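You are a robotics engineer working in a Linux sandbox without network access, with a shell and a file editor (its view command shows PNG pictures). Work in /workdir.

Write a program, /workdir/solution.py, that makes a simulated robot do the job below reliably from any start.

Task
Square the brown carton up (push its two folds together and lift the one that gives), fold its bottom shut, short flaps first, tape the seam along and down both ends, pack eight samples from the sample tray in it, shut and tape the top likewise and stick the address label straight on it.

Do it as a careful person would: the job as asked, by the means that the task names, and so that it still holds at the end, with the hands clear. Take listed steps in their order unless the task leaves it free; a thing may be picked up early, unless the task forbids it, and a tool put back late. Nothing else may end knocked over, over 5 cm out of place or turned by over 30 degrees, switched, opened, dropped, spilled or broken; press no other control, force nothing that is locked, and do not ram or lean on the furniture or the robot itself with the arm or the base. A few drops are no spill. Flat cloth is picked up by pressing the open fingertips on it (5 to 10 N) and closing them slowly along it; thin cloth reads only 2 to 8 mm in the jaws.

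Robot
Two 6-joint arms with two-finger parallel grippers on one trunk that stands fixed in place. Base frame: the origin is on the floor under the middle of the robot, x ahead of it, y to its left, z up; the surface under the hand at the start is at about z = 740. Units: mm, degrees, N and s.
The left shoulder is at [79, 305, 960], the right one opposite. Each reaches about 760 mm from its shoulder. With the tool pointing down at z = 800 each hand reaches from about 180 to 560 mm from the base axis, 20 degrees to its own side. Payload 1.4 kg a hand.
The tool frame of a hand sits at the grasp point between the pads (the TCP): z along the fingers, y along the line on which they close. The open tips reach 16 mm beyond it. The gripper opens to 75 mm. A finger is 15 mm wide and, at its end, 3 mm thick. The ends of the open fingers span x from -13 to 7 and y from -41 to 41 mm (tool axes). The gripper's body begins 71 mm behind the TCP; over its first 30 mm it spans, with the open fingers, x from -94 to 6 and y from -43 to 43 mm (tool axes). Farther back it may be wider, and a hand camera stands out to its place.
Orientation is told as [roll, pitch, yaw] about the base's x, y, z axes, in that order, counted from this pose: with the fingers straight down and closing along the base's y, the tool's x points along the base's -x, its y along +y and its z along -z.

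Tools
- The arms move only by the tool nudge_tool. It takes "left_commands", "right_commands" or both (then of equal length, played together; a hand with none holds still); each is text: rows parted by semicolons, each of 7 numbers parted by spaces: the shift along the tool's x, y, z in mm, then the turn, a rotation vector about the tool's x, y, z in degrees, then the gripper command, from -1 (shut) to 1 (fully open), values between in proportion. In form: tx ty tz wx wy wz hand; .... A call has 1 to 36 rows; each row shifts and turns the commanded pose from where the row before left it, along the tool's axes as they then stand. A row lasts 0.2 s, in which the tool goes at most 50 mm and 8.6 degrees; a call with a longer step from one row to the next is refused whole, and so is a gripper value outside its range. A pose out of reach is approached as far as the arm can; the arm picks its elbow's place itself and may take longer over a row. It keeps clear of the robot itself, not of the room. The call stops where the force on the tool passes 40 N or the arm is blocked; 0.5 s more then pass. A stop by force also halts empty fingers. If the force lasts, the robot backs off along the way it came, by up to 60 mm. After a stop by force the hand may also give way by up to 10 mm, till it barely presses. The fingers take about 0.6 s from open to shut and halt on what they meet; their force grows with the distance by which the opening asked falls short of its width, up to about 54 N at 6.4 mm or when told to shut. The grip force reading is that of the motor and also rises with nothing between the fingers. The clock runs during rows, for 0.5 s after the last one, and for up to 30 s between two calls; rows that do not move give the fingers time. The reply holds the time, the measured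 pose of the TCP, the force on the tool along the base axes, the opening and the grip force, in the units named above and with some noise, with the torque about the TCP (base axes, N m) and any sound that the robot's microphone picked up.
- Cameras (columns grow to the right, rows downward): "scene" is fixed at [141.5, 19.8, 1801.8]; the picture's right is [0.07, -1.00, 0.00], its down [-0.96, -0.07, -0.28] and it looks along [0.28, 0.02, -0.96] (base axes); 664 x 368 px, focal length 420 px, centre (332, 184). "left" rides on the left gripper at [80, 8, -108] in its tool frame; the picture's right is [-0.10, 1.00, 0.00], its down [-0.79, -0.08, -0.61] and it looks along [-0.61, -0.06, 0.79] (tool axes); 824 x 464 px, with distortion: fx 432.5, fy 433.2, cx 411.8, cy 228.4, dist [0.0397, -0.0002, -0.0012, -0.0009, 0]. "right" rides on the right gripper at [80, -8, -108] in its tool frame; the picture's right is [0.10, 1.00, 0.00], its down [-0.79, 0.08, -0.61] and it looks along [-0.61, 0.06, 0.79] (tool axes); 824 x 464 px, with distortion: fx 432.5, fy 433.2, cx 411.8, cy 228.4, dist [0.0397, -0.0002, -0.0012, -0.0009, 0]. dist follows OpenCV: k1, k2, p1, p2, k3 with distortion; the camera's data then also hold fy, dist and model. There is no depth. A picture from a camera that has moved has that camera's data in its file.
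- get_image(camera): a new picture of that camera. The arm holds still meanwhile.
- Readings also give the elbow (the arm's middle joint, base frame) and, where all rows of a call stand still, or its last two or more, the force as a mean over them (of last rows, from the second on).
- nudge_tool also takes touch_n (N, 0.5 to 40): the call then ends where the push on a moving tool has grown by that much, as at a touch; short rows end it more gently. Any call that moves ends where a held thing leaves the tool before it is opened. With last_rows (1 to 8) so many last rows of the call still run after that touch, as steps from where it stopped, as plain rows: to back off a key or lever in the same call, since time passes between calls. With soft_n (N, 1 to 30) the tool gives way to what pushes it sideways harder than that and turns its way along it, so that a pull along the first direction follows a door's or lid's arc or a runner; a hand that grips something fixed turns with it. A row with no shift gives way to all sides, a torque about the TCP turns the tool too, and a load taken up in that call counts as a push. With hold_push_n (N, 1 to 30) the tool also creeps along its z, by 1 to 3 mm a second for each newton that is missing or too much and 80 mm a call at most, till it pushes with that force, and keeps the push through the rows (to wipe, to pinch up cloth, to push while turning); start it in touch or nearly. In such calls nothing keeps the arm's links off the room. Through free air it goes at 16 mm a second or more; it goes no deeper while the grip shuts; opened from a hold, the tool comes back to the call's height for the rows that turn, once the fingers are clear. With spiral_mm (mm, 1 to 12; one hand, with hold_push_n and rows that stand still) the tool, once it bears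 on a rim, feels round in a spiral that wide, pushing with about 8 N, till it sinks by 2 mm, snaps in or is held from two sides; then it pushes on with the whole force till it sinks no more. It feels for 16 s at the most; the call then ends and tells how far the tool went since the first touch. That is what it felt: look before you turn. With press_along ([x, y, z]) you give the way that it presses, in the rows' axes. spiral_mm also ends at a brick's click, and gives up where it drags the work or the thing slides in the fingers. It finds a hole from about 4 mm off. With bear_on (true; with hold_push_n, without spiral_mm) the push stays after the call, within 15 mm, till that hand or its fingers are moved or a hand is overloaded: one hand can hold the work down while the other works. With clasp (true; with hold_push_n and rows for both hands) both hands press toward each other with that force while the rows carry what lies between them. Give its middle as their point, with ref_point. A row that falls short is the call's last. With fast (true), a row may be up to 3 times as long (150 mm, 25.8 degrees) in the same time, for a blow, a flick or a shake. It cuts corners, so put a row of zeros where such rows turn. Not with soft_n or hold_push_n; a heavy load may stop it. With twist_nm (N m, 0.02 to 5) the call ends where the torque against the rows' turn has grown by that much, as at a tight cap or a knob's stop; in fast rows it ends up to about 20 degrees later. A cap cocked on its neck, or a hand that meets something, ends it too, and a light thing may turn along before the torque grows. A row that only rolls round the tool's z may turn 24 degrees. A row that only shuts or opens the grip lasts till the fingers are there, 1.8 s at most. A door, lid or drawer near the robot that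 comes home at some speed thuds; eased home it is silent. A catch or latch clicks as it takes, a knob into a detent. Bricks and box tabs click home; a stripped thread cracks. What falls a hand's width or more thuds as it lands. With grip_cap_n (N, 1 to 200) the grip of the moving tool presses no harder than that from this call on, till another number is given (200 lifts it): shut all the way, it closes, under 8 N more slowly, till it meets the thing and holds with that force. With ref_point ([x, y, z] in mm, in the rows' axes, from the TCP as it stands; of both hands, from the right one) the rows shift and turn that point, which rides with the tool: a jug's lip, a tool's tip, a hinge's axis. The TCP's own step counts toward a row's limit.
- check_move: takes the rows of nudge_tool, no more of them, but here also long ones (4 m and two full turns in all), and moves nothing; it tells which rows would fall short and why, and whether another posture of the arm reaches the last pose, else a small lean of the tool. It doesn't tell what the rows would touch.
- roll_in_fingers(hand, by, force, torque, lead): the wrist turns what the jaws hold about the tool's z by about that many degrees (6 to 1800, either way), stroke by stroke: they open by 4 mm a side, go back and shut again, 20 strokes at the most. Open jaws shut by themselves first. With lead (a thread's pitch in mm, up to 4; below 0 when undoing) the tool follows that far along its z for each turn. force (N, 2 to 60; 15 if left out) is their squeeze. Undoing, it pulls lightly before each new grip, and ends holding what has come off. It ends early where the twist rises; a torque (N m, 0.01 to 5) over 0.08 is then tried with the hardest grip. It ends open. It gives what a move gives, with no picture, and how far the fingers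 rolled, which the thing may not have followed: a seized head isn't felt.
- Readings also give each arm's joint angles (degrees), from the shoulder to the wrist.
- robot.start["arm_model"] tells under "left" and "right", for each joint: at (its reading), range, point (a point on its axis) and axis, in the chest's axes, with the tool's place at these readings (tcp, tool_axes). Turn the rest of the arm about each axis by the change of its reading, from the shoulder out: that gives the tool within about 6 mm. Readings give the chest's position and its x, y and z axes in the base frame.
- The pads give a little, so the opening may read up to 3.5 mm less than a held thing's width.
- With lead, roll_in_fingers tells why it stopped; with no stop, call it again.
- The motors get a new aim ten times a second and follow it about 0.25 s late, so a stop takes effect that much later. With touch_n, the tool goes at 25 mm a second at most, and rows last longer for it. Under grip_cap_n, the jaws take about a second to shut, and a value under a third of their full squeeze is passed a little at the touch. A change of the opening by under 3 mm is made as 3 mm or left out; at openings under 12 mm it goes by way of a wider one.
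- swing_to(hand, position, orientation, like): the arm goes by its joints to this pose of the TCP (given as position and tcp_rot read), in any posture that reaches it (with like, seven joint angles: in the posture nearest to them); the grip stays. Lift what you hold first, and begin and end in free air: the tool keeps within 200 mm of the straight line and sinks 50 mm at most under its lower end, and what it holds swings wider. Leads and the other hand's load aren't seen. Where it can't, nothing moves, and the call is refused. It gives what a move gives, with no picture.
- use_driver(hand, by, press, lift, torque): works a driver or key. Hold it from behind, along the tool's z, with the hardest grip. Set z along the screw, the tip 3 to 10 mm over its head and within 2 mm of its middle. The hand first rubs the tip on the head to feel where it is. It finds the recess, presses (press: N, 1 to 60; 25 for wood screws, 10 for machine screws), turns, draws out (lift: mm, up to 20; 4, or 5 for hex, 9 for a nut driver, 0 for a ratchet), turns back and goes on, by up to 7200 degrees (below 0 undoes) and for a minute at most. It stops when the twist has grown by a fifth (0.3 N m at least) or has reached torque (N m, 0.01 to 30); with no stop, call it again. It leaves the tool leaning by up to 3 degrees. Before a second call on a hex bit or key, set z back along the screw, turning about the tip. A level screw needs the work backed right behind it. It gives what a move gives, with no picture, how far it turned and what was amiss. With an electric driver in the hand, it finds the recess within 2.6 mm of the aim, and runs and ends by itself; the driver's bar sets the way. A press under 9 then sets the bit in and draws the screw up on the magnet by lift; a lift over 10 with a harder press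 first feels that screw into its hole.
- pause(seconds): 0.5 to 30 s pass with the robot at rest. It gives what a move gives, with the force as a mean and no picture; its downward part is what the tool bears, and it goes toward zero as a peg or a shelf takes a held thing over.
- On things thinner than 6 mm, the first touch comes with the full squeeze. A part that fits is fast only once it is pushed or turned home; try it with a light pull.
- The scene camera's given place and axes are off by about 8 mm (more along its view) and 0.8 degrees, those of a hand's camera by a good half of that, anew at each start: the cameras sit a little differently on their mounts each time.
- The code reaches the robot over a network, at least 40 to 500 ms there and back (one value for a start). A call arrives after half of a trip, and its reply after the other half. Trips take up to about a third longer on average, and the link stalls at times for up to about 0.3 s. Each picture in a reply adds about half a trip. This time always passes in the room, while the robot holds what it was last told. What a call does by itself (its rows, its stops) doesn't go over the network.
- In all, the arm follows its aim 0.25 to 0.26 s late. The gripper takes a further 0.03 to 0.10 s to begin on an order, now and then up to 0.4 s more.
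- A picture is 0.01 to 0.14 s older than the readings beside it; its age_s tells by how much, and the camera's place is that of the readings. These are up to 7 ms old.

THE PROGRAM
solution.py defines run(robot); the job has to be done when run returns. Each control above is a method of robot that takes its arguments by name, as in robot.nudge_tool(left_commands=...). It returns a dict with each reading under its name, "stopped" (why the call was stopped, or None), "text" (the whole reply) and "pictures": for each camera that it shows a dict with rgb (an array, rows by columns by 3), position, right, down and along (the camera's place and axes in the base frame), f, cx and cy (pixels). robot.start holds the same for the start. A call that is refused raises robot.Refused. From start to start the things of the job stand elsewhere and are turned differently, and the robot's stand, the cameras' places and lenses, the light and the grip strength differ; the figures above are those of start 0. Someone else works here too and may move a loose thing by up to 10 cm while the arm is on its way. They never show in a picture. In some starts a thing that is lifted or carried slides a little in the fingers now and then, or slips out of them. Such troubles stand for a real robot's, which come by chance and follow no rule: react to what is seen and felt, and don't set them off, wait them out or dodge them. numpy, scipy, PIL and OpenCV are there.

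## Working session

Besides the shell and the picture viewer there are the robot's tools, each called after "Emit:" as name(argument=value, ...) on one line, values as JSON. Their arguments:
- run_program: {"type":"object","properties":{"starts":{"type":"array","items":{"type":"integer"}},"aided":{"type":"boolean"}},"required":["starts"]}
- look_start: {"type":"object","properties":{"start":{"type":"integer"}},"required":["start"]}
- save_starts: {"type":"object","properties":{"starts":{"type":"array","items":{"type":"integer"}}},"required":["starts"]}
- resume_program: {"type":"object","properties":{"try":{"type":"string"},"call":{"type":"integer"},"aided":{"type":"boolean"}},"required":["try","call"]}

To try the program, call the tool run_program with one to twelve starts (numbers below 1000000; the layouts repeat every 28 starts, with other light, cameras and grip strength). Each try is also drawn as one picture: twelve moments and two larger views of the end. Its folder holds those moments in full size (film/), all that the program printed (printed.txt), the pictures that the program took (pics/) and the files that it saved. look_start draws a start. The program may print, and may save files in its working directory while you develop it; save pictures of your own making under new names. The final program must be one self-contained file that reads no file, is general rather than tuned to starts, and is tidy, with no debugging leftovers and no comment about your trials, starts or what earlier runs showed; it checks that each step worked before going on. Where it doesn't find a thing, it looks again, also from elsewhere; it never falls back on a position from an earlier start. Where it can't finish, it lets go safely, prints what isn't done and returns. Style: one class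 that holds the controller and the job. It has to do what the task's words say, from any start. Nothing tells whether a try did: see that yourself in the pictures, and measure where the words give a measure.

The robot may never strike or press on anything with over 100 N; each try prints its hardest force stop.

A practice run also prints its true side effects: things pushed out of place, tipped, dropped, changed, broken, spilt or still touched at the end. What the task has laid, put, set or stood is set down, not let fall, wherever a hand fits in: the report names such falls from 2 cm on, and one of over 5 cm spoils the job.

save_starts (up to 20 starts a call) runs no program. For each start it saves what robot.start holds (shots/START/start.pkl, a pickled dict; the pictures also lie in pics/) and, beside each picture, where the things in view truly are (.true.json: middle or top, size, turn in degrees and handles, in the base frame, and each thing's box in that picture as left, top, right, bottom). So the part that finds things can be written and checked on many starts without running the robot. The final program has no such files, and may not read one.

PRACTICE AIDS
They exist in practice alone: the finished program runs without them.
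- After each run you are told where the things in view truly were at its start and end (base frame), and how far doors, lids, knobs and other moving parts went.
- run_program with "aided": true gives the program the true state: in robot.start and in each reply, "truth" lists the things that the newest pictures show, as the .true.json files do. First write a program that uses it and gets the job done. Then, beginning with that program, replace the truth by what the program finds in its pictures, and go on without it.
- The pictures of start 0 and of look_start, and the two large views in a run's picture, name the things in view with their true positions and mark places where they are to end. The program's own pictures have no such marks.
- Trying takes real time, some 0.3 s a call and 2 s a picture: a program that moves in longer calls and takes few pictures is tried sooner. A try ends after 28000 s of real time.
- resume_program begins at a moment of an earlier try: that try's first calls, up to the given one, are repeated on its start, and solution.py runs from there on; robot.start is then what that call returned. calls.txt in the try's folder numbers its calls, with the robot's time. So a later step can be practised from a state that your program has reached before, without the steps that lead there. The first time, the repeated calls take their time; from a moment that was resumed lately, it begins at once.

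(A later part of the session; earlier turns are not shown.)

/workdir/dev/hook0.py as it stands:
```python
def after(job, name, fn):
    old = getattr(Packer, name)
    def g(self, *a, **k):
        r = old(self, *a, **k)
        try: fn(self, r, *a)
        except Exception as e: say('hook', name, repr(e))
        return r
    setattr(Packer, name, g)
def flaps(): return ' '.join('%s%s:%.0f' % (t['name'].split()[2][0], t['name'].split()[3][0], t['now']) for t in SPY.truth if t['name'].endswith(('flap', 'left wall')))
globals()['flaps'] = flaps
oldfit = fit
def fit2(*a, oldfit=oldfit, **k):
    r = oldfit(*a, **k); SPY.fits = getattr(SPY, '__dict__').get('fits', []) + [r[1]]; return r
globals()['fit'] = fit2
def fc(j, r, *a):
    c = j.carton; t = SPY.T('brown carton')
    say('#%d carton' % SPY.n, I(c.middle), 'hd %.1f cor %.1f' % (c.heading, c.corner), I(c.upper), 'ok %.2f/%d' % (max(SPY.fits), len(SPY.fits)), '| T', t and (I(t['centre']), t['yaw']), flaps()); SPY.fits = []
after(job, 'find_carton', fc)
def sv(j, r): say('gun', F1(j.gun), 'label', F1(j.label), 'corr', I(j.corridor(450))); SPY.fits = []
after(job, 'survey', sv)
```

```bash
cd /workdir && cp dev/hook0.py dev/hook.py && wc -l src/*.py && cat src/a_math.py src/b_shapes.py
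```

```text
  164 src/a_math.py
   80 src/b_shapes.py
  194 src/c_vision.py
  165 src/d_ctl.py
  127 src/e_see.py
  114 src/f_square.py
   81 src/g_shut.py
   75 src/h_tape.py
    5 src/y_run.py
 1005 total
"""Squares, tapes, packs and labels a carton with two arms. Units: mm, degrees, N and s."""
from itertools import combinations, product
from types import SimpleNamespace as Record

import cv2
import numpy as np
from scipy.optimize import least_squares

HANDS = ('left', 'right')
CAMERAS = (*HANDS, 'scene')
SIDE = {'left': 1, 'right': -1}
X, Y, Z = np.eye(3)
NONE = np.zeros(3)

# The arms: joint ranges, link lengths and weights (N), stiffness of the motors (N m/rad),
# and the give (degrees per N m) and play (degrees) of the gears, which the readings leave out.
LOW = np.array([-148, -88, 24, -87, 3, -117.0])
HIGH = np.array([173, 118, 162, 87, 177, 117.0])
UPPER, FORE, CRANK = 264.0, np.hypot(245, 60), np.degrees(np.arctan2(60, 245))
WEIGHTS = np.array([0, 11.8, 8.8, 4.4, 3.4, 6.9])
STIFFNESS = np.array([300, 300, 300, 14, 12.5, 12])
GIVE = np.array([0, 0.045, 0.045, 0.42, 0.5, 0])
PLAY = np.array([0, 0, 0, 0.15, 0.16, 0])
DOWN = np.diag([-1.0, 1.0, -1.0])
WRIST = np.array([-44, 0, -166.3])
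TIP = np.array([0, 0, 16.0])


def vec(*parts):
    return np.array(parts, float)


def norm(v):
    return np.linalg.norm(v, axis=-1)


def unit(v):
    return v / (norm(v)[..., None] + 1e-12)


def sin(a):
    return np.sin(np.radians(a))


def cos(a):
    return np.cos(np.radians(a))


def bearing(v):
    return np.degrees(np.arctan2(v[1], v[0]))


def wrap(a, period=360):
    return (a + period / 2) % period - period / 2


def rx(a):
    return np.array([[1, 0, 0], [0, cos(a), -sin(a)], [0, sin(a), cos(a)]])


def ry(a):
    return np.array([[cos(a), 0, sin(a)], [0, 1, 0], [-sin(a), 0, cos(a)]])


def rz(a):
    return np.array([[cos(a), -sin(a), 0], [sin(a), cos(a), 0], [0, 0, 1]])


def rotation(turn):
    return cv2.Rodrigues(np.radians(np.asarray(turn, float)))[0]


def turn_of(R):
    return np.degrees(cv2.Rodrigues(R)[0].ravel())


def chain(hand, q):
    """The TCP, the tool's axes, and a point on and the direction of each joint's axis."""
    side = SIDE[hand]
    swing = rz(-side * q[0])
    shoulder = vec(60, 300 * side, 960) + 20 * swing[:, 0]
    elbow = shoulder + swing @ ry(q[1]) @ vec(0, 0, UPPER)
    cuff = elbow + swing @ ry(q[1] + q[2] - 90) @ vec(245, 0, 60)
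    bent = swing @ ry(q[1] + q[2] + q[3] - 180)
    wrist = cuff - 74 * bent[:, 2]
    R = bent @ rx(side * (q[4] - 90)) @ rz(side * q[5]) @ DOWN
    points = np.array([vec(60, 300 * side, 960), shoulder, elbow, cuff, wrist, wrist])
    axes = np.array([-side * Z, *[swing[:, 1]] * 3, side * bent[:, 0], -side * R[:, 2]])
    return wrist - R @ WRIST, R, points, axes


def solve(hand, p, R):
    """The joint angles for a pose of the TCP, whatever their ranges."""
    side = SIDE[hand]
    wrist = p + R @ WRIST - vec(60, 300 * side, 960)
    M = rz(-bearing(wrist)) @ R @ DOWN
    pitch = bearing((M[2, 2], M[0, 2]))
    out, up = norm(wrist[:2]) - 20 + 74 * sin(pitch), wrist[2] + 74 * cos(pitch)
    bend = np.degrees(np.arccos(np.clip((out ** 2 + up ** 2 - UPPER ** 2 - FORE ** 2) / (2 * UPPER * FORE), -1, 1)))
    lean = bearing((up, out)) - bearing((UPPER + FORE * cos(bend), FORE * sin(bend)))
    return vec(-side * bearing(wrist), lean, bend + CRANK, pitch + 180 - lean - bend - CRANK,
               90 - side * np.degrees(np.arcsin(np.clip(M[1, 2], -1, 1))), side * bearing((M[1, 1], M[1, 0])))


def sag(hand, q):
    """How far the arm's weight turns each joint beyond its reading."""
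    _, R, points, axes = chain(hand, q)
    middles = np.vstack([(points[:3] + points[1:4]) / 2, points[4] + 40 * SIDE[hand] * axes[4], points[4],
                         points[4] + 70 * R[:, 2]])
    torque = np.array([axes[j] @ np.cross(WEIGHTS[j:] @ (middles[j:] - points[j]), -Z) for j in range(6)]) / 1000
    return GIVE * torque + PLAY * np.tanh(torque / 0.05)


def place(hand, q, errors):
    """Where the tool truly is at the readings q, for an arm with these errors (see ERROR_SIZES)."""
    p, R, points, _ = chain(hand, q + sag(hand, q) + errors[:6])
    tilt = rotation([*errors[9:11], 0])
    return points[0] + errors[6:9] + tilt @ (p - points[0]), tilt @ R


def pose(point, R, grip=None, at=TIP, force=NONE):
    """A goal: the tool's point `at` lies at `point` and pushes there with `force`; `grip` is the opening."""
    return Record(p=point - R @ at, R=R, grip=grip, at=at, force=force)


def shifted(goal, shift=NONE, back=0, grip=None):
    """The same goal without its force, moved by `shift` and drawn back along the fingers."""
    return pose(goal.p + shift + goal.R @ (goal.at - back * Z), goal.R, goal.grip if grip is None else grip, goal.at)


def between(a, b, t):
    start, end = a.p + a.R @ b.at, b.p + b.R @ b.at
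    return pose(start + t * (end - start), a.R @ rotation(t * turn_of(a.R.T @ b.R)), b.grip, b.at,
                a.force + t * (b.force - a.force))


def shares(count):
    """Even steps up to 1, at least `count` of them."""
    return np.linspace(0, 1, int(count) + 2)[1:]


def row(hand, a, b):
    """The shift and turn along the tool's axes from one set of joint angles to another."""
    (p, R, _, _), (next_p, next_R, _, _) = chain(hand, a), chain(hand, b)
    return np.r_[R.T @ (next_p - p), turn_of(R.T @ next_R)]


def inward(hand, lean):
    """A hand that points down and toward the other one, with its camera on the outside."""
    return rx(-SIDE[hand] * lean) @ rz(-90 * SIDE[hand]) @ DOWN


def outward(hand, point):
    """The heading of a point as seen from an arm's base."""
    return bearing(point - vec(60, 300 * SIDE[hand], 0))


def expect(fine, trouble):
    if not fine:
        raise RuntimeError(trouble)


def altered(record, **changes):
    return Record(**{**vars(record), **changes})


def block(*spans):
    return np.array(list(product(*spans)), float)


def drum(x, y, radius, heights):
    return np.array([[x + radius * cos(a), y + radius * sin(a), z] for a in range(0, 360, 15) for z in heights])


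def hand_bodies(opening):
    """Two fingers, the gripper's body, its motor and the camera, as convex bodies in the tool's frame."""
    finger = np.vstack([block((-6, 6), (0, 3), (16,)), block((-44, 7), (0, 16), (-42,)),
                        block((-92, 7), (0, 21), (-58, -71))]) + opening / 2 * Y
    return [finger, finger * vec(1, -1, 1), block((-94, 6), (-43, 43), (-71, -101)),
            block((-73, -15), (-29, 29), (-101, -195)), block((72, 104), (-24, 24), (-103, -135))]


TABLE, SAMPLE_TOP, LABEL_HEIGHT, GUN_HEIGHT = 740.0, 791.0, 820.0, 774.0
# The carton: half its inner length and width, half its height between the long flaps' creases, a flap, the board.
LONG, WIDE, TALL, FLAP, BOARD = 110.0, 75.0, 56.5, 75.0, 3.5
# The tape gun as it lies, from its middle, with x toward its roller.
HANDLE, ROLLER, GUN_GRIP = vec(-93, -17, 0), vec(140, -50, 0), ry(-15) @ DOWN
# Where the fingers pinch a long flap: its side, the place along it and above its crease, and their slope.
RIGHT_FLAP, LEFT_FLAP = Record(side=-1, along=-82, up=36, slope=60), Record(side=1, along=-87, up=40, slope=72)


def laid(bodies, x, y, z, heading):
    return [vec(x, y, z) + body @ rz(heading).T for body in bodies]


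def cap_shape(x, y, heading=0):
    return laid([drum(0, 0, 22.6, (-9.5, 0))], x, y, SAMPLE_TOP, heading)


def label_shape(x, y, heading, z=LABEL_HEIGHT):
    return laid([block((-57, 57), (-38, 38), (0,))], x, y, z, heading)


def gun_shape(x, y, heading):
    """The gun's red parts: its handle and the hub of its roll."""
    return laid([block((-151, -26), (-27.5, -6.5), (-15, 15)), drum(36, 9, 37.3, (25,))], x, y, GUN_HEIGHT, heading)


def boards(corner, upper, lower):
    """The carton about its middle, x along its length. Its flaps' angles go: right, far end, left, near end."""
    corners = block((-1, 1), (-1, 1))[[0, 2, 3, 1]] @ [LONG * X, WIDE * rz(corner) @ X]
    parts = []
    for k, ends in enumerate(np.stack([corners, np.roll(corners, -1, 0)], 1)):
        along = unit(ends[1] - ends[0])
        out = np.cross(along, Z)
        middle, half = ends.mean(0) + BOARD / 2 * out, norm(ends[1] - ends[0]) / 2
        parts.append(middle + block((-half, half), (-BOARD / 2, BOARD / 2), (-TALL, TALL)) @ [along, out, Z])
        for up, angle in ((Z, upper[k]), (-Z, lower[k])):
            axes = [along, cos(angle) * out + sin(angle) * up, cos(angle) * up - sin(angle) * out]
            parts.append(middle + (TALL - k % 2 * BOARD) * up
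                         + block((2 - half, half - 2), (-BOARD / 2, BOARD / 2), (0, FLAP)) @ axes)
    return parts


def carton_shape(carton):
    """The carton as it rests on the table: on its lower 'flaps', on a long 'side' or on an 'end'."""
    attitude = {'flaps': np.eye(3), 'side': rx(90), 'end': ry(90) @ rz(90 - carton.corner)}[carton.on]
    parts = np.array(boards(carton.corner, carton.upper, carton.lower)) @ attitude.T
    return laid(parts, *carton.middle[:2], TABLE - parts[..., 2].min(), carton.heading)


def on_flap(carton, hold, grip, down=0):
    M = rz(carton.heading)
    flap = M @ rx(hold.side * carton.upper[1 + hold.side])
    crease = carton.middle + M @ (vec(hold.along, 0, TALL - down) + hold.side * WIDE * rz(carton.corner) @ X)
    return pose(crease + flap @ vec(0, hold.side * BOARD / 2, hold.up), flap @ ry(-hold.slope) @ DOWN, grip)


def flat_carton(x, y, heading):
    return Record(middle=vec(x, y, TABLE), heading=heading, corner=2, on='side', upper=np.zeros(4), lower=np.zeros(4))


def flat_shape(x, y, heading):
    return carton_shape(flat_carton(x, y, heading))
```

```bash
cd /workdir && cat src/d_ctl.py src/e_see.py
```

```text
HOME = vec(0, 5, 95, 70, 90, 0)
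SURVEY = np.array([
    (5, 25, 60, 70, 120, -100), (25, 40, 70, 65, 95, -95), (30, -5, 145, 40, 145, -90), (45, 0, 140, -5, 130, -95),
    (15, 0, 135, -55, 30, -85), (15, 25, 130, -45, 140, 85), (-25, 10, 105, 10, 35, -35), (10, 30, 85, 30, 35, -65),
    (30, 0, 120, 50, 40, -5), (-25, 0, 140, 10, 35, 45), (10, 35, 100, 10, 25, 105), (10, 45, 80, 55, 20, 95),
    (-25, 0, 110, 80, 40, 110), (40, 5, 105, 75, 95, 70), (25, 30, 80, 65, 125, 75), (25, 30, 70, 40, 105, 40)], float)


class Packer:
    """The controller and the job. A step that cannot be done raises RuntimeError."""

    def __init__(self, robot):
        self.robot = robot
        self.reply = robot.start
        self.heard = ''
        self.errors = {camera: np.zeros(len(ERROR_SIZES)) for camera in CAMERAS}
        self.sent = {hand: solve(hand, *self.reading(hand)) for hand in HANDS}
        self.goal = {hand: self.posture(hand, self.sent[hand], 75) for hand in HANDS}
        self.grip = dict.fromkeys(HANDS, 75)
        self.load = dict.fromkeys(HANDS)
        self.balance = {camera: np.ones(3) for camera in CAMERAS}
        self.carton = self.gun = self.label = self.samples = self.trays = None
        self.mounts = {'scene': (robot.start['pictures']['scene']['position'],
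                                 camera_axes(robot.start['pictures']['scene']))}
        for hand in HANDS:
            (p, R), shot = self.reading(hand), robot.start['pictures'][hand]
            self.mounts[hand] = R.T @ (shot['position'] - p), R.T @ camera_axes(shot)

    # Moving the arms

    def reading(self, hand):
        roll, pitch, yaw = self.reply[hand + '_tcp_rot']
        return vec(*self.reply[hand + '_position']), rz(yaw) @ ry(pitch) @ rx(roll) @ DOWN

    def where(self, hand, at=TIP):
        """The true place of a point of the tool, and the tool's axes."""
        q = solve(hand, *self.reading(hand))
        p, R = place(hand, q + GIVE * STIFFNESS * np.radians(q - self.sent[hand]), self.errors[hand])
        return p + R @ at, R

    def lag(self, hand):
        """How far the tool is from its goal. A goal with a force is met only where something bears that force."""
        goal = self.goal[hand]
        return self.where(hand, goal.at)[0] - goal.p - goal.R @ goal.at

    def opening(self, hand):
        return self.reply[hand + '_grip_width']

    def posture(self, hand, q, grip=None):
        p, R = place(hand, q, self.errors[hand])
        return pose(p + R @ TIP, R, grip)

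    def joints(self, hand, goal):
        """The readings that put the tool at a goal. Beyond a joint's range, its place counts for more than its turn."""
        errors, base = self.errors[hand], vec(60, 300 * SIDE[hand], 960)
        tilt = rotation([*errors[9:11], 0])
        q = solve(hand, base + tilt.T @ (goal.p - base - errors[6:9]), tilt.T @ goal.R) - errors[:6]
        q -= sag(hand, q)
        if np.all((LOW < q) & (q < HIGH)):
            return q

        def fault(angles):
            p, R = place(hand, angles, errors)
            return np.r_[3 * (p - goal.p + (R - goal.R) @ goal.at), turn_of(R @ goal.R.T)]
        return least_squares(fault, np.clip(q, LOW + 1, HIGH - 1), bounds=(LOW, HIGH), ftol=1e-3, max_nfev=15).x

    def command(self, hand, goal):
        """The angles to ask of the soft joints, so that they reach a goal under its force and the hand's load."""
        q = self.joints(hand, goal)
        p, R, points, axes = chain(hand, q)
        moments = np.cross(p + R @ goal.at - points, goal.force)
        if self.load[hand]:
            moments += np.cross(p + R @ self.load[hand].middle - points, self.load[hand].weight * Z)
        return np.clip(q + (axes * moments).sum(1) / 1000 * (np.degrees(1 / STIFFNESS) + GIVE), LOW - 1, HIGH + 1)

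    def note(self, reply):
        self.reply = reply
        self.heard += ' '.join(line for line in reply['text'].splitlines() if line.startswith('heard'))

    def wait(self, seconds):
        self.note(self.robot.pause(seconds=seconds))

    def anchor(self, hand, q):
        """Go to a posture by an absolute move, so that the pose from which the rows count is known."""
        p, R, _, _ = chain(hand, q)
        M = R @ DOWN
        angles = [bearing((M[2, 2], M[2, 1])), -np.degrees(np.arcsin(M[2, 0])), bearing(M[:, 0])]
        self.note(self.robot.swing_to(hand=hand, position=p.tolist(), orientation=vec(*angles).tolist(),
                                      like=np.insert(q, 2, 0).tolist()))
        self.sent[hand], self.goal[hand] = q, self.posture(hand, q)

    def play(self, paths, **options):
        """Play a list of goals for each hand, a row or more for each goal."""
        rows = {hand: [] for hand in paths}
        for k in range(max(map(len, paths.values()))):
            ends, count = {}, 0
            for hand, path in paths.items():
                goal = self.goal[hand] = path[min(k, len(path) - 1)]
                self.grip[hand] = self.grip[hand] if goal.grip is None else goal.grip
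                ends[hand] = self.command(hand, goal)
                step = row(hand, self.sent[hand], ends[hand])
                count = max(count, norm(step[:3]) / 42, norm(step[3:]) / 7.5)
            for hand, end in ends.items():
                angles = np.linspace(self.sent[hand], end, int(count) + 2)
                rows[hand] += [' '.join(f'{v:.4f}' for v in (*row(hand, a, b), self.grip[hand] / 37.5 - 1))
                               for a, b in zip(angles, angles[1:])]
                self.sent[hand] = end
        for k in range(0, max(map(len, rows.values())), 36):
            self.note(self.robot.nudge_tool(**{hand + '_commands': ';'.join(rows[hand][k:k + 36]) for hand in rows},
                                            **options))
            trouble = self.reply['stopped'] or ' '.join(key for key in self.reply if 'out of reach' in key)
            if trouble:
                for hand in paths:
                    self.sent[hand] = solve(hand, *self.reading(hand))
                    self.goal[hand] = self.posture(hand, self.sent[hand])
                raise RuntimeError(trouble)

    def move(self, step=20, turn=6, cap=None, **goals):
        """Go straight through each hand's goal or list of goals, by at most `step` mm and `turn` degrees a row."""
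        lists = {hand: [self.goal[hand]] + (way if isinstance(way, list) else [way]) for hand, way in goals.items()}
        paths = {hand: [] for hand in goals}
        for k in range(1, min(map(len, lists.values()))):
            legs = {hand: way[k - 1:k + 1] for hand, way in lists.items()}
            count = max(max(norm(b.p - a.p + (b.R - a.R) @ b.at) / step, norm(turn_of(a.R.T @ b.R)) / turn,
                            norm(b.force - a.force) / 3) for a, b in legs.values())
            for hand, (a, b) in legs.items():
                paths[hand] += [between(a, b, t) for t in shares(count)]
        self.play(paths, **({'grip_cap_n': cap} if cap else {}))

    def jaws(self, hand, opening, cap=None):
        """Set the jaws where the hand stands; tells how far open they stay."""
        self.move(cap=cap, **{hand: [altered(self.goal[hand], grip=opening)] * 4})
        return self.opening(hand)

    def both(self, goal, stations, **options):
        """Move both hands through goal(hand, *station) for each station."""
        self.move(**{hand: [goal(hand, *station) for station in stations] for hand in HANDS}, **options)

    def lack(self, hand, goal):
        """How far the hand and its load would have to rise to be clear of all that is on the table."""
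        points = np.vstack(hand_bodies(self.grip[hand]) + ([self.load[hand].points] if self.load[hand] else []))
        points = goal.p + points @ goal.R.T
        heights = LABEL_HEIGHT + 15
        if self.carton:
            axes = rz(self.carton.heading)
            corners, local = np.vstack(carton_shape(self.carton)) @ axes, points @ axes
            away = norm((local - np.clip(local, corners.min(0), corners.max(0)))[:, :2])
            heights = np.maximum(heights, corners[:, 2].max() + 18 - 8 * np.maximum(away - 22, 0))
        return max(0, np.max(heights - points[:, 2]))

    def travel(self, **goals):
        """Swing the hands to goals in free air, over whatever is in the way."""
        ends = {hand: (self.joints(hand, self.goal[hand]), self.joints(hand, goal)) for hand, goal in goals.items()}
        count = int(max(abs(b - a).max() for a, b in ends.values()) / 5) + 3
        paths = {}
        for hand, goal in goals.items():
            way = [self.posture(hand, q) for q in np.linspace(*ends[hand], count)]
            lack = np.array([self.lack(hand, station) for station in way])
            lack = np.max([lack, np.r_[lack[1:], 0], np.r_[0, lack[:-1]]], axis=0)
            lift = np.minimum(np.maximum.accumulate(lack), np.maximum.accumulate(lack[::-1])[::-1])
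            paths[hand] = [shifted(station, rise * Z, grip=goal.grip if k else None)
                           for k, (station, rise) in enumerate(zip(way, lift))] + [way[-1]]
        self.move(step=40, turn=7, **paths)

    # Seeing

    def look(self, camera):
        shot = self.robot.get_image(camera=camera)['pictures'][camera]
        lens = np.array([[shot['f'], 0, shot['cx'] - 0.5], [0, shot.get('fy', shot['f']), shot['cy'] - 0.5], [0, 0, 1]])
        rgb = np.ascontiguousarray(shot['rgb'], np.uint8)
        rgb, inside = (cv2.undistort(picture, lens, vec(*shot.get('dist', [0] * 5)))
                       for picture in (rgb, np.full(rgb.shape[:2], 255, np.uint8)))
        view = Record(camera=camera, rgb=rgb, given_lens=lens, balance=self.balance[camera], shades={})
        if camera in HANDS:
            shift, turn = self.mounts[camera]
            R = camera_axes(shot) @ turn.T
            view.q = solve(camera, shot['position'] - R @ shift, R)
        self.seat(view)
        parts = [part for hand in HANDS for part in self.arm_shape(hand)[:3 if hand == camera else None]]
        hidden = cover(view, [part for part in parts if np.mean((part - view.centre) @ view.axes[:, 2]) > 30])
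        view.free = cv2.dilate(hidden | (inside < 255), np.ones((11, 11), np.uint8)) == 0
        return view

    def arm_shape(self, hand):
        p, R = self.where(hand, NONE)
        joints = chain(hand, solve(hand, p, R))[2]
        return ([p + body @ R.T for body in hand_bodies(self.opening(hand))]
                + [np.vstack([end + block(*[(-30, 30)] * 3) for end in joints[k:k + 2]]) for k in (1, 2, 3)])

    def seat(self, view):
        """Set the true place of a view's camera from the errors found."""
        errors, (shift, turn) = self.errors[view.camera], self.mounts[view.camera]
        p, R = place(view.camera, view.q, errors) if view.camera in HANDS else (errors[6:9], rotation(errors[:3]))
        view.centre = p + (R if view.camera in HANDS else np.eye(3)) @ (shift + turn @ errors[11:14])
        view.axes = R @ turn @ rotation(errors[14:17])
        view.lens = view.given_lens * vec(1 + errors[17] / 100, 1 + errors[17] / 100, 1)

    def vantage(self, hand, target, distance, slope, around=0):
        """A goal from which the hand's camera looks down at a target, which shows above the open fingers."""
        R = rz(outward(hand, target) - SIDE[hand] * around) @ ry(slope - 66) @ DOWN
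        return pose(target, R, 75, self.mounts[hand][0] + distance * ry(-24) @ Z)

    def survey(self):
        """Look over the table from many postures, to find the robot's own errors and the things of the job."""
        views = []
        for hand in HANDS:
            self.anchor(hand, HOME)
        for last, q in zip([HOME, *SURVEY], [*SURVEY, HOME]):
            self.play({hand: [self.posture(hand, last + t * (q - last)) for t in shares(abs(q - last).max() / 6)]
                       for hand in HANDS})
            views += [self.look(hand) for hand in HANDS]
        views.append(self.look('scene'))
        self.calibrate(views, [], (30, 15, 8, 4, 2, 1, 0.6, 0.6))
        self.balance_colours(views)
        for looks in (((75, -25), (70, 30)), ((60, 0), (80, 50)), ((55, -40), (65, 15))):
            found = self.find_things(views)
            targets = {'left': np.mean(found['sample'] or [vec(450, 350, 0)], axis=0),
                       'right': np.mean(found['label'] + found['gun'] or [vec(450, -350, 0)], axis=0)}
            for slope, around in looks:
                self.travel(**{hand: self.vantage(hand, vec(*targets[hand][:2], SAMPLE_TOP), 300, slope, around)
                               for hand in HANDS})
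                views += [self.look(hand) for hand in HANDS]
            for scales in ((4, 2, 1), (2, 1, 0.6)):
                found = self.find_things(views)
                self.calibrate(views, [(name, numbers) for name in found for numbers in found[name]], scales)
            found = self.find_things(views)
            if all(found.values()) and len(found['sample']) >= 8:
                break
        else:
            raise RuntimeError('I do not find the carton, the tape gun, the label and eight samples')
        self.carton, self.gun, self.label = flat_carton(*found['carton'][0]), found['gun'][0], found['label'][0]
        self.samples = [numbers[:2] for numbers in found['sample']]
        self.trays = {'left': tray_under(views, np.mean(self.samples, axis=0)), 'right': tray_under(views, self.gun)}

    def find_things(self, views):
        found = {name: spot(views, name)[:1] for name in ('carton', 'gun', 'label')}
        found['sample'] = [cap for cap in spot(views, 'sample', 14)
                           if all(norm(cap[:2] - gun[:2]) > 170 for gun in found['gun'])][:8]
        return found

    def calibrate(self, views, things, scales):
        """Find the errors of the arms and cameras at which the views agree with each other and with known shapes."""
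        rows, count = matches(views), len(CAMERAS) * len(ERROR_SIZES)

        def shapes(x):
            return [THINGS[name][1](*numbers + 10 * change)
                    for (name, numbers), change in zip(things, x[count:].reshape(-1, 3))]

        def fault(x):
            self.errors = dict(zip(CAMERAS, x[:count].reshape(len(CAMERAS), -1) * ERROR_SIZES))
            for view in views:
                self.seat(view)
            return np.concatenate([misses(views, near)] + [gaps(*pair) / 2 for pair in zip(rims, shapes(x))])
        x = np.r_[np.ravel([self.errors[camera] / ERROR_SIZES for camera in CAMERAS]), np.zeros(3 * len(things))]
        for scale in scales:
            near = rows[abs(misses(views, rows)) < 4 * scale]
            rims = [outlines(views, bodies, THINGS[name][0], int(2 + 4 * scale))
                    for (name, _), bodies in zip(things, shapes(x))]
            x = improve(fault, x, scale)
            fault(x)
        self.goal = {hand: self.posture(hand, self.sent[hand]) for hand in HANDS}

    def balance_colours(self, views):
        """Scale each camera's colours so that the carton, the brownest wide thing before the robot, looks alike."""
        points = block(range(260, 580, 10), range(-200, 200, 10), (TABLE,))
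        for camera, balance in self.balance.items():
            colours = np.vstack([
                np.column_stack([pick(plane, project(view, points)) for plane in cv2.split(view.rgb)])
                [pick(view.free, project(view, points)) == 1] for view in views if view.camera == camera])
            colours = colours[(colours[:, 0] > 90) & (colours[:, 0] < 1.55 * colours[:, 1])]
            colours /= colours[:, :1]
            brown = np.median(colours[colours[:, 2] < np.percentile(colours[:, 2], 30)], axis=0)
            balance[:] = vec(1, 0.78, 0.51) / brown

    def find_carton(self, *others, **changes):
        """Look at the carton from both sides, and from elsewhere if it shows neither as expected nor like the others."""
        self.carton = altered(self.carton, **changes)
        middle = np.vstack(carton_shape(self.carton)).mean(0)
        for slope, around in ((42, 10), (48, 35), (36, -10)):
            self.travel(**{hand: self.vantage(hand, middle + 30 * SIDE[hand] * Y, 380, slope, around) for hand in HANDS})
            views, fits = [self.look(camera) for camera in CAMERAS], []
            for offset in [NONE] + [rz(a) @ X * far for far in (45, 95) for a in range(0, 360, 45)]:
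                fits += [fit_carton(views, carton, offset) for carton in (self.carton, *others)]
                best, agreed = max(fits, key=lambda result: result[1])
                if agreed > 0.75:
                    break
            if agreed > 0.55:
                self.carton = best
                return views
        raise RuntimeError('the carton does not show as it should')
```

```bash
cd /workdir && cat src/f_square.py src/g_shut.py src/h_tape.py src/y_run.py
```

```text
    # Squaring and turning the carton

    def corridor(self, x):
        """The right and left bounds of the free table between the trays, for a carton at this x."""
        return [SIDE[hand] * np.min(SIDE[hand] * rim[:, 1] + 2 * np.maximum(abs(rim[:, 0] - x) - 135, 0))
                for hand, rim in sorted(self.trays.items(), reverse=True)]

    def spot_near(self, x, y, room=145):
        """A place for the carton's middle, with so much room to either tray."""
        right, left = self.corridor(x)
        return vec(x, np.clip(y, right + room, left - room), self.carton.middle[2])

    def line_up(self):
        """Slide the flat carton to where both hands have room at its folds."""
        x = max(range(420, 471, 10), key=lambda x: min(np.ptp(self.corridor(x)), 450) - abs(x - 450) / 9)
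        right, left = self.corridor(x)
        spot = vec(x, min(left - 185 - min(0.4 * (left - right - 370), 28), max(right + 245, 0)), TABLE)
        for _ in range(4):
            self.find_carton()
            start, turn = self.carton.middle, self.carton.heading + 90
            if abs(turn) < 3 and norm((start - spot)[:2] * (0.5, 1)) < 9:
                return

            def under(hand, t):
                return (start + t * (spot - start) + 110 * SIDE[hand] * rz(turn * (1 - t)) @ Y) * (1, 1, 0)

            def drag(hand, t, height, force=0, pull=0):
                way = under(hand, t + 0.1) - under(hand, t)
                return pose(under(hand, t) + (TABLE + height) * Z, rz(turn * (1 - t)) @ ry(-12) @ DOWN, 30,
                            vec(3, 0, 16), pull * way / max(norm(way), 0.5) - force * Z)
            self.travel(**{hand: drag(hand, 0, 40) for hand in HANDS})
            self.both(drag, [(0, 10), (0, 10, 7), *[(t, 10, 7, 3) for t in shares(5)], (1, 15), (1, 40)], step=8)
        raise RuntimeError('the flat carton does not slide into place')

    def squeeze(self, raised):
        """Push the folds together, lift the right one, and go on past square so that the carton stays open."""
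        M, side = rz(self.carton.heading + 90), SIDE.get
        fold = self.carton.middle * vec(1, 1, 0) + M @ vec(-10, LONG + WIDE, TABLE)
        floor = dict.fromkeys(HANDS, 0)

        def tip(hand, y, z, lean=20, force=NONE):
            return pose(fold + M @ vec(0, y, z + floor[hand]), M @ rx(-side(hand) * lean) @ DOWN, 0,
                        vec(-2, -3 * side(hand), 16), M @ force)

        def beside(hand, z, force=0):
            return tip(hand, side(hand) * (LONG + WIDE + 9) - LONG - WIDE, z, 16 + 4 * side(hand), -force * Z)

        def pushing(hand, corner, force, slide=0, gap=0):
            if hand == 'left':
                return tip(hand, -slide, 2, 20 + corner / 10, -force * Y)
            notch = vec(0, -2 * LONG - (2 * WIDE + gap) * cos(corner), (2 * WIDE + gap) * sin(corner))
            return tip(hand, notch[1] - slide, notch[2] + BOARD + raised, np.interp(corner, (70, 110), (20, 10)),
                       -force * unit(notch))
        self.travel(**{hand: beside(hand, 30) for hand in HANDS})
        self.both(beside, [(0,), (-1, 6)], step=6)
        floor = {hand: self.where(hand, self.goal[hand].at)[0][2] - TABLE for hand in HANDS}
        self.move(left=beside('left', 3), right=beside('right', 9))
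        self.both(pushing, [(2, 2), (3.2, 10)], step=4)
        for station in ((5, 20), (10, 20), (20, 15)):
            self.both(pushing, [station], step=8)
        right, left = self.corridor(fold[0])
        slide = np.clip(fold[1] - LONG - (left + right) / 2, 20, 70)
        self.both(pushing, [(35, 12), (50, 10, slide / 3), (65, 8, slide * 2 / 3), (80, 7, slide), (90, 6, slide),
                            (100, 4, slide, -2)], step=8)
        self.move(left=[tip('left', 15 - slide, 20, 30), tip('left', 40 - slide, 190, 30), tip('left', 190, 190, 0)])
        self.move(right=[pushing('right', corner, 0, slide, -2) for corner in (110, 120, 128, 134, 139)], step=8)
        self.wait(3)
        self.move(right=[pushing('right', corner, 0, slide, 4) for corner in range(130, 60, -10)], step=6)
        self.move(right=shifted(self.goal['right'], 40 * Z))
        self.carton = altered(self.carton, middle=fold + M @ vec(10, -LONG - slide - 5, 0), corner=86)

    def square_up(self):
        self.line_up()
        self.squeeze(0)
        self.find_carton()

    def tip_over(self, half, grip, x, **then):
        """Clasp the carton between both hands, `grip` off its middle, and tip it a quarter turn away from the robot."""
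        before = self.carton
        start, turn = before.middle, wrap(before.heading, 90)
        corners = (np.vstack(carton_shape(before)) - start) @ rz(turn)
        spot = self.spot_near(x, 0)

        def middle(t, above=0):
            point = start + t * (spot - start) - (ry(90 * t) @ grip - grip)
            return vec(*point[:2], TABLE + above - np.min(corners @ ry(90 * t)[2]))

        def clasp(hand, t, above, gap=0, force=10):
            M = rz(turn * (1 - t)) @ ry(90 * t)
            return pose(middle(t, above) + M @ (grip + SIDE[hand] * (half + gap) * Y), M @ ry(-66) @ inward(hand, 59),
                        50, vec(-5, 0, 16), -SIDE[hand] * force * M @ Y)
        self.travel(**{hand: clasp(hand, 0, 0, 45, 0) for hand in HANDS})
        self.both(clasp, [(0, 0, 0, 0), (0, 0)], step=10)
        t, above = 0, 0
        for leg in np.array_split(np.linspace(0, 1, 16), 5):
            if (self.lag('right') - self.lag('left'))[1] > 20:
                break
            t, above = leg[-1], 10
            self.both(clasp, [(share, above) for share in leg], step=15)
        else:
            above = -2
            self.both(clasp, [(t, above)], step=4)
        self.both(clasp, [(t, above, 0, 0), (t, above, 45, 0)], step=8)
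        self.find_carton(altered(before, middle=middle(t)), middle=middle(1), **then)
        return self.carton.on == then['on']

    def stand_up(self):
        expect(any(self.tip_over(LONG + BOARD, 22 * Z, 410, on='flaps', heading=90) for _ in range(4)), 'x')

    def turn_over(self):
        expect(any(self.tip_over(WIDE + BOARD, NONE, 455, on='end', heading=0) for _ in range(4)), 'x')
        expect(any(self.tip_over(WIDE + BOARD, -36 * X, 455, on='flaps', heading=0, corner=180 - self.carton.corner,
                      upper=np.zeros(4), lower=np.full(4, 90.0)) for _ in range(4)), 'x')

    # Folding the flaps

    def on_carton(self, along, across, up):
        """A point counted from the middle of the seam, at the height of the long flaps' creases."""
        return self.carton.middle + rz(self.carton.heading) @ vec(along, across, TALL + up)

    def park(self, *hands):
        self.travel(**{hand: self.posture(hand, HOME) for hand in hands})

    def fold_short_flaps(self, deepest):
        def push(hand, angle):
            point = self.on_carton(SIDE[hand] * (LONG - 52 * sin(angle) + 4 * cos(angle)), 0,
                                   52 * cos(angle) + 4 * sin(angle) - BOARD)
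            lean = np.interp(angle, (110, 140, 175), (38, 25, 3))
            return pose(point, rz(self.carton.heading - 90) @ ry(-5) @ inward(hand, lean), 0, vec(-3, 0, 16))
        self.travel(**{hand: shifted(push(hand, -30), back=25) for hand in HANDS})
        self.both(push, np.linspace([-30], [deepest], 20))
        self.wait(25)
        self.both(push, np.linspace([deepest], [30], 14))
        self.find_carton(upper=self.carton.upper * (1, 0, 1, 0) + (0, 85, 0, 85))
        if min(self.carton.upper[1::2]) < 55:
            raise RuntimeError('a short flap does not stay folded')

    def pinch(self, **holds):
        """Take long flaps between the fingers."""
        goals = {hand: on_flap(self.carton, hold, 37) for hand, hold in holds.items()}
        self.travel(**{hand: shifted(goal, back=65) for hand, goal in goals.items()})
        self.move(step=12, **goals)
        for hand in holds:
            if not 1 < self.jaws(hand, 0, 30) < 7:
                raise RuntimeError('the fingers missed the flap')

    def lead(self, hold, angle=None, down=-1.5, **changes):
        """With the right hand on a flap, bend it to an angle or slide the carton to another middle and heading."""
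        start, end = self.carton, altered(self.carton, upper=self.carton.upper.copy(), **changes)
        if angle is not None:
            end.upper[1 + hold.side] = angle
        ways = {name: vars(end)[name] - vars(start)[name] for name in ('middle', 'heading', 'upper')}
        states = [altered(start, **{name: vars(start)[name] + t * way for name, way in ways.items()})
                  for t in shares(max(abs(ways['heading']), *abs(ways['upper'])) / 3.5)]
        self.move(step=8, right=[on_flap(state, hold, 0, down) for state in states])
        self.carton = end
        if self.opening('right') < 1:
            raise RuntimeError('the flap slipped out of the fingers')

    def let_go(self, hand, opening=19, back=60):
        self.jaws(hand, opening)
        self.move(step=12, **{hand: shifted(self.goal[hand], back=back)})

    def fold_long_flaps(self, x):
        """Crease both long flaps over the short ones, and leave the carton where the tape gun reaches it."""
        self.pinch(right=RIGHT_FLAP)
        self.lead(RIGHT_FLAP, 0, middle=self.spot_near(440, -35), heading=70)

        def hold_down(along, up):
            return pose(self.on_carton(along, 22, up), rz(self.carton.heading) @ ry(45) @ DOWN, 0)
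        self.travel(left=hold_down(0, 110))
        self.move(step=10, left=[hold_down(-52, 50), hold_down(-52, -8)])
        self.lead(RIGHT_FLAP, 48, 3)
        self.move(step=15, left=[hold_down(-30, 15), hold_down(20, 110)])
        self.park('left')
        self.lead(RIGHT_FLAP, heading=25, down=0)
        self.crease(RIGHT_FLAP, 78)
        self.lead(RIGHT_FLAP, middle=self.spot_near(480, -35), heading=62)
        self.let_go('right')
        self.find_carton()
        self.pinch(right=LEFT_FLAP)
        self.crease(LEFT_FLAP, 78)
        self.lead(LEFT_FLAP, middle=self.spot_near(x, -35), heading=35)
        self.lead(LEFT_FLAP, middle=self.spot_near(x, -48, 112), heading=14)
        self.let_go('right')
        self.find_carton()
        if min(self.carton.upper[::2]) < 28:
            raise RuntimeError('a long flap does not stay folded')

    def crease(self, hold, angle):
        """Hold a flap bent till its crease has set, and ease it back to where it will rest."""
        self.lead(hold, angle, 3)
        self.wait(20)
        self.lead(hold, 0.55 * angle, 0)

    # Taping

    def at_gun(self, up, grip):
        M = rz(self.gun[2])
        return pose(vec(*self.gun[:2], GUN_HEIGHT + up) + M @ HANDLE, M @ GUN_GRIP, grip, NONE)

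    def take_gun(self):
        self.travel(right=self.at_gun(90, 60))
        self.move(step=15, right=self.at_gun(-1, 60))
        if not 14 < self.jaws('right', 0, 200) < 28:
            raise RuntimeError('the fingers missed the tape gun')
        self.load['right'] = Record(weight=4.6, middle=(vec(10, 0, -6) - HANDLE) @ GUN_GRIP,
                                    points=(block(range(-150, 151, 50), (-62, 62), (-29, 29)) - HANDLE) @ GUN_GRIP)
        self.move(right=self.at_gun(200, 0))

    def put_gun_back(self):
        self.travel(right=self.at_gun(200, 0))
        self.move(right=self.at_gun(25, 0))
        self.move(step=5, right=self.at_gun(-2, 0))
        self.load['right'] = None
        self.move(right=self.at_gun(-2, 0))
        self.let_go('right', 52, 90)

    def roller(self, along, up, tilt, push=0, press=0):
        """A goal for the gun's roller, with the handle raised by `tilt` toward the near end."""
        M = rz(self.carton.heading)
        return pose(self.on_carton(along, 0, BOARD + up), M @ ry(tilt) @ rx(90) @ GUN_GRIP, 0,
                    (ROLLER - HANDLE) @ GUN_GRIP, M @ vec(push, 0, -press))

    def roll(self, *stations):
        """Roll through stations; tells how often tape was heard coming off the roll."""
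        self.heard = ''
        self.move(step=5, turn=2, right=[self.roller(*station) for station in stations])
        return self.heard.count('rip')

    def press(self, along, across, force, opening=0):
        """Press on the shut carton with the left fingertips."""
        goal = pose(self.on_carton(along, across, BOARD), rz(self.carton.heading) @ ry(-5) @ inward('left', 30),
                    opening, vec(5, 0, 16))
        self.travel(left=shifted(goal, 30 * Z))
        self.move(step=8, left=[goal, altered(goal, force=-force * Z)])

    def lift_off(self, hand, height=30):
        self.move(step=10, **{hand: [shifted(self.goal[hand]), shifted(self.goal[hand], height * Z)]})

    def tape(self):
        def hold_shut(angle):
            return pose(self.on_carton(-70, 0, 56 * cos(angle) + 2), rz(self.carton.heading) @ ry(-30) @ DOWN,
                        min(75, 2 * (WIDE - 54 * sin(angle))), vec(5, 0, 16), -np.interp(angle, (42, 90), (0, 19)) * Z)
        self.park('left')
        self.take_gun()
        self.travel(right=self.roller(150, 90, 50))
        self.move(right=self.roller(150, 30, 62))
        self.travel(left=shifted(hold_shut(0), 30 * Z))
        self.move(step=6, left=[hold_shut(angle) for angle in range(30, 91, 5)])
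        self.carton.upper = np.full(4, 90.0)
        self.roll((142, -45, 66), (126, -50, 68), (126, -50, 68, -9), (126, -25, 68, -9, -2), (126, 0, 66, -9, -2))
        self.roll((122, 9, 62, -8, 4), (110, 12, 60, -3, 10), (80, 12, 60, -3, 10))
        self.lift_off('left')
        self.move(left=shifted(self.goal['left'], vec(-40, 170, 30)))
        self.roll((20, 12, 58, -3, 10), (-40, 12, 52, -3, 10), (-95, 12, 48, -3, 10))
        self.press(40, 42, 14)
        self.roll((-108, 12, 44, -2, 5), (-135, 14, 42, -1), (-135, -5, 40), (-125, -5, 38, 5), (-125, -52, 38, 7, 1))
        for tilt in range(44, 65, 4):
            self.roll((-125, -52, tilt, 6, 1))
            if 'snap' in self.heard:
                break
        else:
            raise RuntimeError('the tape does not part at the blade')
        self.move(step=10, right=[self.roller(-165, -45, tilt), self.roller(-165, 50, 45)])
        self.lift_off('left')
        self.park('left')
        self.put_gun_back()
        self.find_carton()

    def steps(self):
        return [('survey', self.survey), ('square', self.square_up), ('stand', self.stand_up),
                ('short', lambda: self.fold_short_flaps(150)), ('long', lambda: self.fold_long_flaps(430)), ('tape', self.tape),
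                ('flip', self.turn_over)]
```

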